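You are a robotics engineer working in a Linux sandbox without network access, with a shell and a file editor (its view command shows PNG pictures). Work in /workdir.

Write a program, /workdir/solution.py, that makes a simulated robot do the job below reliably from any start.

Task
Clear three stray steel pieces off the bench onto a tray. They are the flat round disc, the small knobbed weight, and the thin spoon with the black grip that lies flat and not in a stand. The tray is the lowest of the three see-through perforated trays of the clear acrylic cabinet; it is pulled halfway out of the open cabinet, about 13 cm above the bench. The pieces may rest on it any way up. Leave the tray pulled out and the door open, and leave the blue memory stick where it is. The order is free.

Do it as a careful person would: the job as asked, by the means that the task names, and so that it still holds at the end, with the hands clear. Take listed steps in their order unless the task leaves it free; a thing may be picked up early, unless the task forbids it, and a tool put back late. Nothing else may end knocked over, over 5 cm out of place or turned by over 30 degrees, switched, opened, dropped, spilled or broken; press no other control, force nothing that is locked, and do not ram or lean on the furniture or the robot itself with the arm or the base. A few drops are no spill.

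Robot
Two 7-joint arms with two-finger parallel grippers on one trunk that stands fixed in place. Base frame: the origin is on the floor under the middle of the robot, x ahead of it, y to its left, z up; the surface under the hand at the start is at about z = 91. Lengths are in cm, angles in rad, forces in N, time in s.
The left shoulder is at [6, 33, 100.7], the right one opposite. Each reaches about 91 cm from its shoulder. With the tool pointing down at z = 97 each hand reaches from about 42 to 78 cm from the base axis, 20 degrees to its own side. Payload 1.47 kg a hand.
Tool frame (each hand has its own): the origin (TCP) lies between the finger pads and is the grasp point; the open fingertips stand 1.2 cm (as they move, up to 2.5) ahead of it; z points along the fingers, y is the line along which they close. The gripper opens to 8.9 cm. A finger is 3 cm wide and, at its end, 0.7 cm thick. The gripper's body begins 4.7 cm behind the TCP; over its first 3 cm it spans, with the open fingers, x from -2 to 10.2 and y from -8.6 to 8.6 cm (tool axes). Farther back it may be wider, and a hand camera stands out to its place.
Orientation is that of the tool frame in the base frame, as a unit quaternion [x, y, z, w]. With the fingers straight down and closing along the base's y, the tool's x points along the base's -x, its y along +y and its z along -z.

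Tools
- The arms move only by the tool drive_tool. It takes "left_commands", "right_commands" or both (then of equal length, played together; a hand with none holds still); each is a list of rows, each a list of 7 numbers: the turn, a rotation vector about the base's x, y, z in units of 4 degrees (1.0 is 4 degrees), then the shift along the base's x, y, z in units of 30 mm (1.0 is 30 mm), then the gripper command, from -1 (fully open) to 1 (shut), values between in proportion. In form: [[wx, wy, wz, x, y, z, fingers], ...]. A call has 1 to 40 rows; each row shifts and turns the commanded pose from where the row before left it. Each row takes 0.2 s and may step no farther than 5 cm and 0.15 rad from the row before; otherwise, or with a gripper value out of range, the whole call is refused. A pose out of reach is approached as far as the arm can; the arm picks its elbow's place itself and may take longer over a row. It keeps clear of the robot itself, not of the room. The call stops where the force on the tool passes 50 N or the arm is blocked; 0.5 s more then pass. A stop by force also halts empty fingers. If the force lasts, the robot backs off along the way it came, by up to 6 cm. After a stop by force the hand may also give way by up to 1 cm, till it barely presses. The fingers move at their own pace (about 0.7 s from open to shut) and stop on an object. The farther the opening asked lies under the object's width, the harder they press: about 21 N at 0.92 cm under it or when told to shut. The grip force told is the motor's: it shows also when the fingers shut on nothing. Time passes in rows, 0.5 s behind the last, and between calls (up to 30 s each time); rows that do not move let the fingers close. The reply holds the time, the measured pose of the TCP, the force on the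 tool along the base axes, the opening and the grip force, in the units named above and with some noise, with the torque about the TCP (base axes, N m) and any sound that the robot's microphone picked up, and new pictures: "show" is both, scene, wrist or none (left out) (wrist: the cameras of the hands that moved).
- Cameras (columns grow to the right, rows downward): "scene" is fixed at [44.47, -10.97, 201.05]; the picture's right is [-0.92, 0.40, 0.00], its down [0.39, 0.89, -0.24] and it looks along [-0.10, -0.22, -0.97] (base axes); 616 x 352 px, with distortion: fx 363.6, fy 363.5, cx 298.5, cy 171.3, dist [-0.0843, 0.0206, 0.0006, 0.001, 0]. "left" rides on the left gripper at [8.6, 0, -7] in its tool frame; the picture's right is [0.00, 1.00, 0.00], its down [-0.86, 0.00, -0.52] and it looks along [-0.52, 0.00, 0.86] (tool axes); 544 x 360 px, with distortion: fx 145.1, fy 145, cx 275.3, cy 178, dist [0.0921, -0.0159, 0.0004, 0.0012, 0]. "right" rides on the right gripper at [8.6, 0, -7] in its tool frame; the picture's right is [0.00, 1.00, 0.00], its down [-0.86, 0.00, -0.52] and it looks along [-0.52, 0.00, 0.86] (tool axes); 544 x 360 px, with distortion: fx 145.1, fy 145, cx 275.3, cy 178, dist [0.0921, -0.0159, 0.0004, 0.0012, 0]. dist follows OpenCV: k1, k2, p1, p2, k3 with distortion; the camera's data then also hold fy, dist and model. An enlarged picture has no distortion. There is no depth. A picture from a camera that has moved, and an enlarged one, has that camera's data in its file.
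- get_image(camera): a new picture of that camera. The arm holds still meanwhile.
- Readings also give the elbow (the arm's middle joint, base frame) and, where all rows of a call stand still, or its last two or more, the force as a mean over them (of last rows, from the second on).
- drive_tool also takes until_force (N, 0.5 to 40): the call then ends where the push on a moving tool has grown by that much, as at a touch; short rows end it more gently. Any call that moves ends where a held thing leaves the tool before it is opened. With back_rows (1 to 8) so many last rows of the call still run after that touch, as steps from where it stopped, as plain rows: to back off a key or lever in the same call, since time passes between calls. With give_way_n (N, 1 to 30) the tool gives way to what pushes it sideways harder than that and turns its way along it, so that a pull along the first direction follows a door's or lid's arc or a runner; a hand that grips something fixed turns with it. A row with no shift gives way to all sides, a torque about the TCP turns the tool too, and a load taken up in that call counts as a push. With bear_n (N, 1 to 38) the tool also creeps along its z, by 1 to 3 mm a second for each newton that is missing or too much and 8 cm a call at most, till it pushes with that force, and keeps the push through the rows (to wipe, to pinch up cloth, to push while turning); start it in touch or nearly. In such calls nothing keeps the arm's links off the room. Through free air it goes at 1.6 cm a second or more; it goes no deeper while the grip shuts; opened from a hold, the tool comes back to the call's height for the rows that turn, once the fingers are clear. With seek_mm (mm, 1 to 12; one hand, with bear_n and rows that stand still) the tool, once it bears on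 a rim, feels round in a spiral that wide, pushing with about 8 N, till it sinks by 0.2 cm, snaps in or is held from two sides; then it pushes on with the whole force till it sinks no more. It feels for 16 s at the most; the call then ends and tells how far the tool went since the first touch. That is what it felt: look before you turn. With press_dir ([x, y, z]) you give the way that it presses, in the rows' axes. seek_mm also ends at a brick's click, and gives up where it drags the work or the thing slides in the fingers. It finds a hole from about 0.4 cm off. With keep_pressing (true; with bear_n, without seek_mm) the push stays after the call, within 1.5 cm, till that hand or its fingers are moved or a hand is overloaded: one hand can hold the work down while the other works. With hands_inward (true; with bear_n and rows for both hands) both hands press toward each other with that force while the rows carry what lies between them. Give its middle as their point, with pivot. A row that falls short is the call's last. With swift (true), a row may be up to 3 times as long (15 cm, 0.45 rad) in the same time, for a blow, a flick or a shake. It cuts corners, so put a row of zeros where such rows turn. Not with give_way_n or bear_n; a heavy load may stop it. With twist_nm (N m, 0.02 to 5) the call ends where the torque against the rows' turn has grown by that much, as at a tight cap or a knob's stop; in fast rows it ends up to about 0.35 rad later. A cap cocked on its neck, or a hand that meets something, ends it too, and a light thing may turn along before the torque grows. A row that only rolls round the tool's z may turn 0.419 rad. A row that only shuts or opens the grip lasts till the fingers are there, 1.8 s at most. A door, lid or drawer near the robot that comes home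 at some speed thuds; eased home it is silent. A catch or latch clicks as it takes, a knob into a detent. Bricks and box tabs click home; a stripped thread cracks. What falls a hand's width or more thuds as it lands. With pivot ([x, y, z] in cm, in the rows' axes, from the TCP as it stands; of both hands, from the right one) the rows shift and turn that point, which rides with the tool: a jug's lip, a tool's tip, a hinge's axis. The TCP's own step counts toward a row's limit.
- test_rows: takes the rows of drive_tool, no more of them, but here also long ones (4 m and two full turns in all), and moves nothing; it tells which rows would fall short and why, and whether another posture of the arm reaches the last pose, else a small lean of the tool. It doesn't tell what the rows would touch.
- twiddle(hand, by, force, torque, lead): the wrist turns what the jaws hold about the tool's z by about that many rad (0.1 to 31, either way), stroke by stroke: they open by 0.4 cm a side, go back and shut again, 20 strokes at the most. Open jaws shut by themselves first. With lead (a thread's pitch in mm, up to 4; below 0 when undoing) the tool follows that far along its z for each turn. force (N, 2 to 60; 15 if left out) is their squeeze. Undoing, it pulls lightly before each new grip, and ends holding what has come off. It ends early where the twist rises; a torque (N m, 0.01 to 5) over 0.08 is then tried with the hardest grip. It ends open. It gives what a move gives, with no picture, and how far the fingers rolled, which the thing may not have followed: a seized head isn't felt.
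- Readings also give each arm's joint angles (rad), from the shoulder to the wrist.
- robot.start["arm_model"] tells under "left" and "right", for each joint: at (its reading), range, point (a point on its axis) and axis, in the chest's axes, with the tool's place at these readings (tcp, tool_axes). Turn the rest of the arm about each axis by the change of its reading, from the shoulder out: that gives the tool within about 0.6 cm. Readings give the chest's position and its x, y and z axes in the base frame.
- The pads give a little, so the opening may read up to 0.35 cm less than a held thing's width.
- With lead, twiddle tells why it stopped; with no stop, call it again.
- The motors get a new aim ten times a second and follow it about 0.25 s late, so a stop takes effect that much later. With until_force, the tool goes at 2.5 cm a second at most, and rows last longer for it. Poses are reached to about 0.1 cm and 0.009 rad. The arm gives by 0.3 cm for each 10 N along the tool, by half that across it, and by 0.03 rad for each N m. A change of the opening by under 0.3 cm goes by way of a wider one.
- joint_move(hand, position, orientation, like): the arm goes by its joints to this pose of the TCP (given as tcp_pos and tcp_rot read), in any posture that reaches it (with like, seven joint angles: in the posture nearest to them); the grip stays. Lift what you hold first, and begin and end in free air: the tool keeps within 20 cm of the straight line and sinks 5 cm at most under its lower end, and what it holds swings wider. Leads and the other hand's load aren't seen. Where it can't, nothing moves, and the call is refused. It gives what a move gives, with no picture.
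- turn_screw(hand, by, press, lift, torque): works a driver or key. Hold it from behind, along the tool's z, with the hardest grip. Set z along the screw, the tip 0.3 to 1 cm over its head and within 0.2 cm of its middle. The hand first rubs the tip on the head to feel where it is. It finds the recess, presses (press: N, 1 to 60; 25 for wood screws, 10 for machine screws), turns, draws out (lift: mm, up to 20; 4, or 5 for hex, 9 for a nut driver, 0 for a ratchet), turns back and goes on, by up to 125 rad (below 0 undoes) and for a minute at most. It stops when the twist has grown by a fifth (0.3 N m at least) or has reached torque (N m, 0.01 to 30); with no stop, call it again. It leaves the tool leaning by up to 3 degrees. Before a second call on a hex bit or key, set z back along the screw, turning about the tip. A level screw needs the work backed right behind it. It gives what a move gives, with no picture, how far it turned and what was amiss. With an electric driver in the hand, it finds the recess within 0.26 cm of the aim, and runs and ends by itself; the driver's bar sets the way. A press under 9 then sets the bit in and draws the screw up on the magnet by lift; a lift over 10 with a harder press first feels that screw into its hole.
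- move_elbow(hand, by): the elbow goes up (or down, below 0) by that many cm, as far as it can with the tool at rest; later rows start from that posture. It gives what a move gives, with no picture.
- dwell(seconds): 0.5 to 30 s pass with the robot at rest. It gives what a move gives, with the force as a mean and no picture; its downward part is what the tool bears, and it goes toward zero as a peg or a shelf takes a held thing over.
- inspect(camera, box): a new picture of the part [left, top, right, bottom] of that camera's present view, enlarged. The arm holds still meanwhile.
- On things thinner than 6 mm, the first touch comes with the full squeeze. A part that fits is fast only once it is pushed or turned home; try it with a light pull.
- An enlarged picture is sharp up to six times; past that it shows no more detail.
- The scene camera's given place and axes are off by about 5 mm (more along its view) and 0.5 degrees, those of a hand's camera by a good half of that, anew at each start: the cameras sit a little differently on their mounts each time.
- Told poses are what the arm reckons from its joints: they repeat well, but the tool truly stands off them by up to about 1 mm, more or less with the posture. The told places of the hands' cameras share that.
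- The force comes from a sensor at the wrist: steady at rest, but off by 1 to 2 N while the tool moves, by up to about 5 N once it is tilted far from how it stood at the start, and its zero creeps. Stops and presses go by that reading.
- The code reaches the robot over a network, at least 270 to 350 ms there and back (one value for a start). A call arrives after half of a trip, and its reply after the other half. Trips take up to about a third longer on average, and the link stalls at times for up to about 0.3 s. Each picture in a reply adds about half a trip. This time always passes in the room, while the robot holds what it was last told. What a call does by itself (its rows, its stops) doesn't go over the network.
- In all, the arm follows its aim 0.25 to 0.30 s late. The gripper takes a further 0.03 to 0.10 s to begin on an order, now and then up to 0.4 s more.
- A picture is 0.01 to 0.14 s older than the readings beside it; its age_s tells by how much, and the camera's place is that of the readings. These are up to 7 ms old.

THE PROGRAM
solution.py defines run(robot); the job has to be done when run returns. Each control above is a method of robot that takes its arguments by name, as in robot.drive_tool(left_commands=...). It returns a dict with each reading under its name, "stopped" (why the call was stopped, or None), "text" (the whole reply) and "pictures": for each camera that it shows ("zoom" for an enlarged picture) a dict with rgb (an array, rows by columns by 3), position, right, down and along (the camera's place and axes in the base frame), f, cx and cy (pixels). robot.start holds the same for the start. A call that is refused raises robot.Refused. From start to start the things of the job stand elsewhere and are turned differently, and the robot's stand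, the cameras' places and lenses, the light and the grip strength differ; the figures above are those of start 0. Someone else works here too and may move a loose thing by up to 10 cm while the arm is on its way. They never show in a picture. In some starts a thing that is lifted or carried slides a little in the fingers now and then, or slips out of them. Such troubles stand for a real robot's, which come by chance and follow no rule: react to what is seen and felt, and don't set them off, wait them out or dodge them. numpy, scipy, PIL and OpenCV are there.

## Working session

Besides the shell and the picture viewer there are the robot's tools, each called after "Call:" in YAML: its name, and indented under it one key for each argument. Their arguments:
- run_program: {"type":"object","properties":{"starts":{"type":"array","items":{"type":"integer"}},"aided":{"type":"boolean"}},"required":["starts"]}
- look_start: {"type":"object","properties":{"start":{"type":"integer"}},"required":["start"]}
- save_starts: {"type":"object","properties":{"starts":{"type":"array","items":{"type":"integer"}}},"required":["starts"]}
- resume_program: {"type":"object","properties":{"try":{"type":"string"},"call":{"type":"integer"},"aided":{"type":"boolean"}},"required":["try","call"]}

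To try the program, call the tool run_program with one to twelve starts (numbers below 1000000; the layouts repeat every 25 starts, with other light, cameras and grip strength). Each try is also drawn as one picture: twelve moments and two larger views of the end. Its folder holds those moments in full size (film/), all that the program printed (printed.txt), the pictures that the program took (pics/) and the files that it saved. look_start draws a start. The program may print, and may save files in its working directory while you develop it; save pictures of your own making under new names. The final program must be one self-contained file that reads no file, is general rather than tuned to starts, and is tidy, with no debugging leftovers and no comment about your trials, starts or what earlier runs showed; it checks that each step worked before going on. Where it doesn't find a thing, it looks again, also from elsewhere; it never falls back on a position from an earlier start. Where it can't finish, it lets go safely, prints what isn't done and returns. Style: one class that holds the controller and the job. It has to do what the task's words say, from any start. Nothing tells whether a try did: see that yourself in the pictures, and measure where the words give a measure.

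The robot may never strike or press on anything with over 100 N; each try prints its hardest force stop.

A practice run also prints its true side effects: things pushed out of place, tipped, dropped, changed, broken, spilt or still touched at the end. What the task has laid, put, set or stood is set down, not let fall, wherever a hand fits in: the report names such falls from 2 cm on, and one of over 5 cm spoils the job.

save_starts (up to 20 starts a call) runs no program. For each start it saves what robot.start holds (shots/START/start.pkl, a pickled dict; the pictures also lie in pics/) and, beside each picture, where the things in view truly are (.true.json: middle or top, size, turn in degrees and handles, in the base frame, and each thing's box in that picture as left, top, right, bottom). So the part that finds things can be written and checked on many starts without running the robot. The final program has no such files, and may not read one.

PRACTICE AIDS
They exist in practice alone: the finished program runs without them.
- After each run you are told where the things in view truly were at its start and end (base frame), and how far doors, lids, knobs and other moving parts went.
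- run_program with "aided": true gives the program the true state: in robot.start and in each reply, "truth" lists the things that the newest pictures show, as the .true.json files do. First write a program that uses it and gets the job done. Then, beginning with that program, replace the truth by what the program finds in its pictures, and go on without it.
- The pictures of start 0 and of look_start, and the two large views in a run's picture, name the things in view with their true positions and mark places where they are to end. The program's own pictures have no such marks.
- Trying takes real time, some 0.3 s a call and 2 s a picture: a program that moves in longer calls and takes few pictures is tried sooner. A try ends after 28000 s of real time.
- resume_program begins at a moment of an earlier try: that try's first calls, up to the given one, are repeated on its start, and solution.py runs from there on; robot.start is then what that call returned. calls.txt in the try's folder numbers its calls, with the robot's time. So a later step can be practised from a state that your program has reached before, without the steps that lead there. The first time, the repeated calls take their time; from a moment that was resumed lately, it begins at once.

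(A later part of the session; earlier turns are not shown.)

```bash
        axes = np.concatenate([[self.axes(hand)], tool_axes(path[1:])])
        turns = Rotation.from_matrix(axes[1:] @ axes[:-1].mT).as_rotvec(degrees=True)
        fingers = np.full(len(turns), 1 - 2 * self.asked_opening[hand] / FULL_OPENING)
        rows = np.column_stack([turns / 4, np.diff(path[:, :3], axis=0) / 3, fingers])
        for part in np.array_split(rows, 1 + len(rows) // 40):
            stopped = self.call("drive_tool", **{f"{hand}_commands": part.tolist()}, **options)["stopped"]
            if stopped:
                return stopped
        if np.linalg.norm((self.pose(hand) - path[-1])[:3]) > 1.0:
            raise RuntimeError(f"the {hand} arm fell short of its aim")
        return None

    def move(self, hand, poses, step=2.5, **options):
        """Drive where nothing should be in the way."""
        stopped = self.drive(hand, poses, step, **options)
        if stopped:
            raise RuntimeError(stopped)

    def set_fingers(self, hand, *openings):
        if openings != (self.asked_opening[hand],):
            self.asked_opening[hand] = openings[-1]
            rows = [[0.0] * 6 + [1 - 2 * float(opening) / FULL_OPENING] for opening in openings]
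            self.call("drive_tool", **{f"{hand}_commands": rows})

    def tucked_postures(self, hand):
        """Postures with the hand drawn in, all round the shoulder."""
        arm = self.arms[hand]
        poses = np.array([(*(arm.shoulder + 27 * bearing(azimuth) + rise * UP), azimuth, 0.0)
                          for azimuth in np.radians(np.arange(-125, 126, 25)) for rise in (14, 30)])
        postures, room = plain_postures(arm, poses)
        return postures[(room > 0.1) & (self.free_air_gap(hand, postures) > 3)]

    def route(self, hand, goal):
        """Postures that lead to the goal through free air, by straight lines of the joints."""
        arm, ends = self.arms[hand], np.array([self.posture(hand), goal])
        now = forward(arm, ends)
        raised = np.column_stack([now.tcp - 4 * now.tool[..., 2] + 14 * UP,
                                  np.arctan2(now.tool[:, 0, 1], -now.tool[:, 1, 1]),
                                  0.6 * np.arctan2(now.tool[:, 2, 0], -now.tool[:, 2, 2])])
        tucked = self.tucked_postures(hand)
        between = self.random.normal(ends.mean(axis=0), 0.3 + 0.3 * np.abs(ends[1] - ends[0]), (20, 7))
        stops = np.vstack([inverse(arm, ends, raised, 8)[0], tucked, between])
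        stops = np.vstack([ends, stops[(joint_room(arm, stops) > 0.05) & (self.free_air_gap(hand, stops) > 3)]])
        least = min(2.0, self.free_air_gap(hand, ends).min() - 0.3)
        swept = stops * (55, 55, 40, 45, 25, 30, 11)
        lengths = cdist(swept, swept) + 5
        costs, unchecked = lengths.copy(), set(combinations(range(len(stops)), 2))
        while True:
            total, previous = dijkstra(costs, indices=1, return_predecessors=True)
            if np.isinf(total[0]):
                raise RuntimeError(f"no free way for the {hand} arm")
            order = [0]
            while order[-1] != 1:
                order.append(previous[order[-1]])
            legs = unchecked & {tuple(sorted(leg)) for leg in zip(order, order[1:])}
            if not legs:
                return stops[order]
            unchecked -= legs
            for a, b in legs:
                gaps = self.free_air_gap(hand, np.linspace(stops[a], stops[b], 2 + int(lengths[a, b] / 3)))
                costs[a, b] = costs[b, a] = lengths[a, b] * (1 + 12 * shortfall(gaps, least, 9).mean())

    def travel(self, hand, goal):
        """Bring the empty hand's arm into a posture."""
        stops = self.route(hand, goal)
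        for start, end in zip(stops, stops[1:]):
            for posture in np.linspace(start, end, 2 + int(np.abs(end - start).max() / 0.9))[1:]:
                there = forward(self.arms[hand], posture)
                stopped = self.call("joint_move", hand=hand, position=there.tcp[0].tolist(), like=posture.tolist(),
                                    orientation=Rotation.from_matrix(there.tool[0]).as_quat().tolist())["stopped"]
                if stopped or np.abs(self.posture(hand) - posture).max() > 0.4:
                    raise RuntimeError(stopped or f"the {hand} arm took another posture")

    def park(self, hand):
        """Tuck an arm away from the bench, where it hides least of it from the scene camera."""
        postures = self.tucked_postures(hand)
        if not len(postures):
            raise RuntimeError(f"no room to park the {hand} arm")
        bodies = whole_arm_spheres(self.arms[hand], postures)
        bench = self.from_tray(list(product(range(-28, 21, 8), range(-16, 57, 8), [BENCH_Z])))
        sights = np.linspace(bench, self.robot.start["pictures"]["scene"]["position"], 12)[:8].reshape(-1, 3)
        costs = (shortfall(separation(bodies, as_spheres(sights, 0.0)), -10, 20)
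                 + shortfall(self.free_air_gap(hand, postures), 3, 10)
                 + shortfall(np.abs(bodies[..., 1]).min(axis=1), 0, 25)
                 + 0.02 * np.linalg.norm(postures - self.posture(hand), axis=1))
        if np.abs(postures[costs.argmin()] - self.posture(hand)).max() > 0.1:
            self.travel(hand, postures[costs.argmin()])

    def park_both(self):
        for hand in sorted(HANDS, key=lambda hand: -self.to_tray(self.pose(hand)[:3])[0]):
            self.park(hand)

    def reach(self, hand, posture, opening):
        """Bring one arm out into a posture, with the other one parked."""
        self.park(HANDS[1 - HANDS.index(hand)])
        self.set_fingers(hand, opening)
        self.travel(hand, posture)

    # Looking

    def picture(self, camera):
        picture = dict(self.call("get_image", camera=camera)["pictures"][camera])
        error = self.axes(camera) @ self.camera_errors[camera] if camera in HANDS else self.scene_error
        picture["position"] = picture["position"] + error
        return picture

    def look(self, camera, centre, span, cuts):
        """A top view round a centre from cuts by cuts enlarged pictures, with the robot masked out."""
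        whole = self.picture(camera)
        size = np.array(whole["rgb"].shape[1::-1])
        ticks = np.linspace(-span, span, 5)
        pixels = np.clip(project(whole, centre * LEVEL + list(product(ticks, ticks, [BENCH_Z]))), 0, size)
        low, extent = pixels.min(axis=0), np.ptp(pixels, axis=0) / cuts
        tiles = []
        for cut in product(range(cuts), repeat=2):
            frame = np.clip([low + extent * cut - 8, low + extent * np.add(cut, 1) + 8], 0, size)
            reply = self.call("inspect", camera=camera, box=frame.astype(int).ravel().tolist())
            tiles.append(reply["pictures"]["zoom"])
        view = top_view(whole, tiles, centre, span)
        view["clear"] &= ~covered_by(view, np.vstack([TRUNK, *map(self.body, HANDS)]) + (0, 0, 0, 0.5))
        return view

    def look_from_above(self):
        return self.look("scene", self.from_tray((-3, 22, 0)), 56, 3)

    def look_from_hand(self, lookout):
        """Hold a hand camera over a point of the tray frame, looking down."""
        spots = self.from_tray([(lookout[0] - back, lookout[1], TRAY_Z + 12) for back in (0, 5)])
        poses = np.array([(*spot, self.tray.yaw + turn, np.radians(30)) for spot in spots for turn in HEADINGS])
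        options = []
        for hand, arm in self.arms.items():
            postures, room = plain_postures(arm, poses)
            costs = (shortfall(room, 0.1, 0.5) + 0.3 * np.abs(poses[:, 3] - self.tray.yaw)
                     + shortfall(clearance(whole_arm_spheres(arm, postures), self.furniture()), 3.5, 8)
                     + 0.05 * np.linalg.norm(poses[:, :3] - spots[0], axis=1))
            options.append((costs.min(), hand, postures[costs.argmin()]))
        cost, hand, posture = min(options, key=lambda option: option[0])
        if np.isinf(cost):
            return None
        self.reach(hand, posture, FULL_OPENING)
        return self.look(hand, self.from_tray((lookout[0] + 6, lookout[1], 0)), 34, 2)

    def locate_tray(self):
        """Find the tray roughly, by the scene camera."""
        scene = self.robot.start["pictures"]["scene"]
        centre = on_level(scene, (scene["cx"], scene["cy"]), BENCH_Z)
        tray = find_tray(self.look("scene", centre, 90, 3))
        if tray.score < 0.3:
            self.draw_hands_in()
            raise RuntimeError("the tray isn't in sight")
        self.tray = tray

    def draw_hands_in(self):
        """Clear the view without knowing the room: each hand goes toward its own shoulder."""
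        for hand, arm in self.arms.items():
            pose = self.pose(hand)
            outward = (pose[:3] - arm.shoulder) * LEVEL
            pose[:3] -= unit(outward) * np.clip(np.linalg.norm(outward) - 25, 0, 10)
            self.move(hand, [pose], until_force=10)

    def refine_tray(self, close_view, scene_view):
        """Fix the tray's place by a hand camera, and learn from it how far the scene camera is off."""
        close = fit_outline(close_view, tray_outline, self.tray.origin, self.tray.yaw, 2.5, 0.02)
        far = fit_outline(scene_view, tray_outline, self.tray.origin, self.tray.yaw, 0.8, 0.02)
        if close.score < 0.2:
            self.tray = None
            raise RuntimeError("the hand camera doesn't see the tray where it seemed to be")
        self.tray = close
        if far.score > 0.2:
            error = close.origin - far.origin
            self.scene_error = self.scene_error + error
            scene_view.update(position=scene_view["position"] + error, ground=scene_view["ground"] + error)

    def search_area(self, view, level):
        """The pixels of a top view in which something could lie on the bench, or on the tray."""
        if level == TRAY_Z:
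            points = on_level(view, project(view, view["ground"]), TRAY_Z + 1)
            return view["clear"] & self.within(points, SOLIDS["tray"])
        area = view["clear"] & self.within(view["ground"], SEARCH_AREA)
        for name in ("cabinet below the tray", "cabinet right side", "balance"):
            area &= ~self.within(view["ground"], SOLIDS[name])
        bright = blur(grey(view), 3) > 0.6 * np.percentile(grey(view)[view["clear"]], 75)
        return area & (blur(np.float32(bright | ~view["clear"]), 2 * TOP_VIEW_SCALE) > 0.35)

    def belief(self, piece, views):
        """How well a piece is borne out by the views that should show it, less for each failure there."""
        scores = []
        for view in views:
            if sample(np.float32(view["clear"]), project(view, piece_points(piece))).mean() > 0.8:
                scores.append(fit_piece(view, piece.kind, piece.rest, piece.origin, piece.yaw, 0.7, 0.03).score)
        failures = sum(failure.kind == piece.kind and np.linalg.norm(failure.origin - piece.origin) < 1.5
                       for failure in self.failures)
        return piece.cue * np.mean(scores or piece.score) * 0.85 ** min(failures, 3)

    def identify(self, views):
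        """Work out from top views where the memory stick and the pieces are."""
        areas = [{level: self.search_area(view, level) for level in (BENCH_Z, TRAY_Z)} for view in views]
        sticks = [find_stick(view, area[BENCH_Z]) for view, area in zip(views, areas)]
        self.stick = next((stick for stick in sticks if stick is not None), self.stick)
        self.pieces = {}
        for kind in PIECES:
            taken = as_spheres(np.vstack([np.empty((0, 3)), *self.loose_things()]), 1.3)
            found = [piece for view, area in zip(views, areas) for level in area
                     for piece in find_pieces(view, kind, level, area[level] & ~covered_by(view, taken))]
            beliefs = [self.belief(piece, views) if piece.score > LEAST_BELIEF[kind] else 0 for piece in found]
            if found and max(beliefs) > LEAST_BELIEF[kind]:
                self.pieces[kind] = found[np.argmax(beliefs)]

    def survey(self):
        """Look over the tray and the bench; from further places too while a piece is missing."""
        if self.tray is None:
            self.locate_tray()
        close_view = self.look_from_hand(LOOKOUTS[0])
        if close_view is None:
            raise RuntimeError("the tray is out of reach")
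        self.park_both()
        views = [self.look_from_above(), close_view]
        self.refine_tray(close_view, views[0])
        self.identify(views)
        for lookout in LOOKOUTS[1:]:
            if len(self.pieces) < len(PIECES) and (view := self.look_from_hand(lookout)):
                views.append(view)
                self.identify(views)

    def look_closely(self, hand, piece):
        """Find a piece again by the camera of the hand that is about to take it."""
        view = self.look(hand, piece_points(piece).mean(axis=0), 13, 1)
        stick = find_stick(view, view["clear"])
        if stick is not None and self.stick is None:
            self.stick = stick
        taken = as_spheres(np.vstack([np.empty((0, 3)), *self.loose_things(but=piece.kind)]), 1.0)
        found = find_pieces(view, piece.kind, BENCH_Z, self.search_area(view, BENCH_Z) & ~covered_by(view, taken))
        best = max(found, key=lambda fit: fit.score * fit.cue, default=None)
        if best is None or best.score * best.cue < LEAST_BELIEF[piece.kind]:
            raise RuntimeError(f"the {piece.kind} isn't where it was seen")
        return best

    # Planning

    def hand_cost(self, piece, poses, opening, carried=None):
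        """How near the hand, and what it carries, comes to things along paths (n, steps, 5)."""
        things = [box_round(points) for points in self.loose_things(but=piece.kind)]
        furniture = self.furniture()
        spheres = moved(hand_spheres(opening), poses[..., :3], tool_axes(poses))
        if carried is not None:
            spheres = np.concatenate([spheres, moved(carried[:, None], poses[..., :3], tool_axes(poses))], axis=-2)
        return (2 * shortfall(clearance(spheres, furniture[:2]).min(axis=1), 0.25, 2.5)
                + 2 * shortfall(clearance(spheres, furniture[2:]).min(axis=1), 0.6, 3.5)
                + 2 * shortfall(clearance(spheres, things).min(axis=1), 0.1, 2.0))

    def arm_cost(self, hand, postures, paths):
        """How near the arm comes to its limits and to things as it follows paths (n, steps, 5)."""
        arm, costs = self.arms[hand], np.zeros(len(paths))
        for poses in np.swapaxes(paths, 0, 1):
            postures, miss = inverse(arm, postures, poses, 4)
            links = arm_spheres(arm, postures)
            gap = np.minimum(clearance(links, self.furniture()), lowest(links) - BENCH_Z)
            shoulder = as_spheres(arm.shoulder + np.outer((-12, -4, 2), UP), 7.0)
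            own_gap = separation(moved(hand_spheres(FULL_OPENING), poses[:, :3], tool_axes(poses)), shoulder)
            costs = np.maximum(costs, shortfall(np.where(miss < 0.2, joint_room(arm, postures), -1), 0.08, 0.5)
                               + 2 * shortfall(gap, 1.0, 6.0) + shortfall(own_gap, 1.0, 8.0))
        return costs

    def grasps(self, piece):
        """Poses for taking a piece, and their costs."""
        poses = grasp_poses(piece)
        paths = np.stack([shifted(poses, up, back) for up, back in ((0, 0), (0.7, 0), (0.7, 3), (0.7, 6), (0.7, 9))], 1)
        palms = moved(hand_spheres(grip_width(piece))[FINGER_SPHERES + 4:], poses[:, :3], tool_axes(poses))
        costs = (self.hand_cost(piece, paths, grip_width(piece) + FINGER_ROOM)
                 + shortfall(separation(palms, as_spheres(piece_points(piece), 0.3)), 0.2, 1.0)
                 + np.where(poses[:, 4] > 0, 0.7, 1.5) * poses[:, 4] ** 2)
        for failure in self.failures:
            if failure.kind == piece.kind:
                costs += 0.3 * self.random.random(len(costs))
        return poses, costs

    def drops(self, piece, grasp):
        """Poses for setting down on the tray a piece taken at that grasp, and their costs."""
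        carried = (piece_points(piece) - grasp[:3]) @ tool_axes(grasp)
        origin = (piece.origin - grasp[:3]) @ tool_axes(grasp)
        spots = self.from_tray(list(product((5.0, 7.4), range(-12, 13, 3), [TRAY_Z])))
        poses = np.array([(*spot, self.tray.yaw + turn, grasp[4]) for spot in spots for turn in HEADINGS])
        poses[:, :3] -= tool_axes(poses) @ origin
        points = carried @ tool_axes(poses).mT + poses[:, None, :3]
        inside = self.within(points, FREE_TRAY_AREA).all(axis=1)
        poses, points = poses[inside], points[inside]
        local = self.to_tray(points)
        others = [box_round(thing) for thing in self.loose_things(but=piece.kind)]
        hands = moved(hand_spheres(grip_width(piece) + FINGER_ROOM), poses[:, :3], tool_axes(poses))
        costs = (2 * shortfall(clearance(hands, self.furniture()[3:]), 1.0, 4.0)
                 + 2 * shortfall(clearance(hands, others), 0.7, 2.5)
                 + shortfall(clearance(as_spheres(points, 0.0), others), 1.0, 5.0)
                 + 0.5 * shortfall(local[..., 0].min(axis=1), 2, 5.5)
                 + 0.5 * shortfall(TRAY_HALF_WIDTH - np.abs(local[..., 1]).max(axis=1), 2, 6))
        return poses, costs

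    def plan(self, piece, hands=HANDS):
        """The best way to bring a piece onto the tray: the hand, its posture, the grasp and the way."""
        grasps, grasp_costs = self.grasps(piece)
        plans = []
        for hand in hands:
            arm = self.arms[hand]
            postures, room = plain_postures(arm, shifted(grasps, 0.7, APPROACH))
            costs = grasp_costs + shortfall(room, 0.08, 0.1)
            if len(hands) == 1:
                costs += 0.5 * np.linalg.norm(postures - self.posture(hand), axis=1)
            usable = np.flatnonzero(np.isfinite(costs))
            if not len(usable):
                continue
            ranks = costs[usable] + 0.05 * np.abs(postures[usable, 6]) + self.arm_cost(hand, postures[usable], grasps[usable, None])
            drops = {}
            for index in usable[np.argsort(ranks)[:min(10, np.isfinite(ranks).sum())]]:
                grasp, posture = grasps[index], postures[index]
                if grasp[4] not in drops:
                    poses, drop_costs = self.drops(piece, grasp)
                    ends, room = plain_postures(arm, poses)
                    drops[grasp[4]] = poses, drop_costs, shortfall(room, 0.08, 0.5), ends
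                poses, drop_costs, reach_costs, ends = drops[grasp[4]]
                poses = poses.copy()
                turn = arm.sense * ((ends - posture)[:, 0] - (ends - posture)[:, 6])
                turn += wrap(poses[:, 3] - grasp[3] - turn)
                poses[:, 3] = grasp[3] + turn
                drop_costs = drop_costs + 0.1 * np.abs(turn)
                best = np.argsort(drop_costs + reach_costs)[:8]
                ways = np.array([carrying_way(grasp, drop) for drop in poses[best]])
                paths = np.concatenate([np.linspace(ways[:, k], ways[:, k + 1], count, axis=1)
                                        for k, count in enumerate((2, 6, 9))], axis=1)
                carried = as_spheres((piece_points(piece) - grasp[:3]) @ tool_axes(grasp), 0.0)[None]
                totals = (costs[index] + drop_costs[best] + 0.5 * self.hand_cost(piece, paths, grip_width(piece), carried)
                          + self.arm_cost(hand, np.tile(posture, (len(best), 1)), np.concatenate([paths, poses[best, None]], 1)))
                plans.append(Record(cost=totals.min(), hand=hand, posture=posture, grasp=grasp, way=ways[totals.argmin()]))
        return min((plan for plan in plans if np.isfinite(plan.cost)), key=lambda plan: plan.cost, default=None)


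def carrying_way(grasp, drop):
    out = shifted(grasp, 0.7, APPROACH)
    return np.array([shifted(grasp, 0.7), out, shifted(out, drop[2] + HOVER - out[2]), shifted(drop, HOVER)])

LEAST_BELIEF = {"spoon": 0.45, "disc": 0.5, "weight": 0.25}
E
cat > dev/build.sh <<'E'
#!/bin/bash
cd /workdir
cat dev/p1_head.py dev/p2_arm.py dev/p3_job.py > dev/sol.py
if [ "$1" = dev ]; then cat dev/sol.py dev/p9_dev.py > solution.py; elif [ "$1" = final ]; then cp dev/sol.py solution.py; fi
E
chmod +x dev/build.sh; dev/build.sh
cat > dev/plan1.py <<'E'
from common import *
from sol import *
import time
np.set_printoptions(precision=1,suppress=True,linewidth=170)
def make(s):
    d=pickle.load(open(f'shots/{s}/start.pkl','rb'))
    B=BenchClearer(Record(start=d));c,u,v=true_frame(s);T=truth(s)
    B.tray=Record(origin=c+17.2*u,yaw=np.arctan2(-u[1],-u[0]))
    B.stick=B.from_tray(np.array(list(product((-.1,2.1),np.linspace(26.5,34.5,5),(91,92.2)))))
    P=lambda k,r,o,y=0:Record(kind=k,rest=r,origin=np.array([*o[:2],91.]),yaw=y)
    B.pieces=dict(spoon=P('spoon','flat',B.from_tray((-12.4,-1.7,0)),B.tray.yaw+np.radians(95)),disc=P('disc','flat',T['steel sample disc']['centre']),weight=P('weight','upright',T['steel check weight']['centre']))
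    return B
def settle(B,p,pl):
    drop=shifted(pl.way[-1],-HOVER);turn=drop[3]-pl.grasp[3]
    p.origin=drop[:3]+about_z(turn)@(p.origin-pl.grasp[:3]);p.yaw+=turn
if __name__=='__main__':
  for s in map(int,sys.argv[1:] or range(25)):
    B=make(s);t=time.time();print(s,end=' ')
    for k in PIECES:
        p=B.pieces[k];pl=B.plan(p)
        if pl is None: print('|',k,'NONE',end=' ');continue
        settle(B,p,pl)
        print('|',k[0],pl.hand[0],'%.1f h%d>%d t%d'%(pl.cost,np.degrees(wrap(pl.grasp[3]-B.tray.yaw)),np.degrees(wrap(pl.way[-1][3]-B.tray.yaw)),round(np.degrees(pl.grasp[4]))),B.to_tray(p.origin)[:2],end=' ')
    print('%.1fs'%(time.time()-t))
E
python3 dev/plan1.py
```

```text
0 | s r 0.5 h95>90 t0 [5. 0.] | d r 2.5 h78>-45 t15 [ 7.4 -9. ] | weight NONE 4.5s
1 | s l 2.5 h-84>-74 t63 [7.4 3. ] | disc NONE | w l 0.9 h-26>-30 t55 [ 7.4 -9. ] 3.1s
2 | s l 1.1 h-84>-74 t55 [7.4 0. ] | d r 2.1 h-11>-29 t30 [ 7.4 -9. ] | weight NONE 5.3s
3 | s r 0.5 h95>90 t0 [ 5. -3.] | d r 2.5 h34>45 t15 [ 7.4 12. ] | w r 1.3 h124>135 t-15 [  7.4 -12. ] 3.3s
4 | s l 2.5 h-84>-74 t63 [7.4 3. ] | disc NONE | w l 0.9 h-11>-15 t55 [ 7.4 -9. ] 3.3s
5 | s l 2.5 h-84>-74 t63 [7.4 3. ] | disc NONE | weight NONE 3.5s
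6 | spoon NONE | d l 0.7 h18>0 t45 [7.4 9. ] | w l 2.8 h4>-14 t45 [5. 0.] 4.7s
7 | s l 2.5 h-84>-75 t63 [7.4 3. ] | disc NONE | weight NONE 3.5s
8 | s l 1.1 h-84>-75 t55 [7.4 0. ] | d r 2.4 h34>-29 t30 [ 7.4 -9. ] | weight NONE 5.4s
9 | s r 0.5 h-84>-89 t0 [5. 9.] | d r 1.8 h139>135 t-30 [ 7.4 -6. ] | w r 0.7 h108>104 t0 [ 5. -0.] 6.6s
10 | s r 0.5 h95>90 t0 [ 5. -0.] | d r 1.6 h139>135 t-30 [ 7.4 -9. ] | weight NONE 5.1s
11 | s r 0.5 h-84>-89 t0 [ 5. -0.] | d r 2.1 h139>135 t-45 [ 7.4 -9. ] | w r 4.8 h124>104 t0 [ 7.4 -3. ] 5.9s
12 | s r 0.7 h-84>-29 t15 [ 5. -6.] | d r 0.6 h63>45 t30 [7.4 9. ] | w r 0.9 h63>59 t30 [5. 3.] 6.2s
13 | s r 1.7 h95>14 t15 [ 5. -6.] | d r 0.7 h34>29 t45 [7.4 9. ] | weight NONE 5.4s
14 | s r 0.5 h-84>-89 t0 [ 5. -0.] | d r 1.7 h-26>-45 t45 [ 7.4 -9. ] | weight NONE 6.5s
15 | s l 1.2 h-85>-74 t55 [7.4 3. ] | disc NONE | weight NONE 3.6s
16 | s l 2.5 h-84>-75 t63 [7.4 3. ] | disc NONE | weight NONE 3.1s
17 | s r 0.9 h-85>-90 t45 [ 5. -3.] | d r 2.9 h124>-45 t30 [ 7.4 -9. ] | w r 1.1 h78>-90 t15 [ 5. 12.] 5.0s
18 | s r 0.5 h-84>-90 t0 [5. 9.] | d r 1.1 h124>165 t0 [ 7.4 -3. ] | w l 1.5 h-101>-29 t55 [  7.4 -12. ] 7.3s
19 | spoon NONE | d r 2.4 h-26>-30 t45 [ 7.4 -6. ] | weight NONE 4.3s
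20 | spoon NONE | d r 2.4 h-11>-15 t45 [7.4 0. ] | w l 0.8 h-56>-45 t45 [7.4 9. ] 6.0s
21 | s r 0.9 h-85>-90 t45 [ 5. -3.] | d r 3.3 h49>60 t30 [ 7.4 12. ] | w r 4.0 h4>-14 t75 [  5. -12.] 3.3s
22 | spoon NONE | d r 1.8 h63>29 t55 [7.4 9. ] | w l 0.8 h-11>-30 t45 [ 7.4 -0. ] 6.1s
23 | s r 1.6 h95>14 t15 [ 5. -6.] | disc NONE | w r 0.5 h49>15 t30 [7.4 3. ] 6.0s
24 | s r 0.5 h-85>-90 t0 [5. 3.] | d r 1.5 h34>-29 t30 [ 7.4 -6. ] | w r 1.4 h139>90 t-15 [  5. -12.] 4.9s
```

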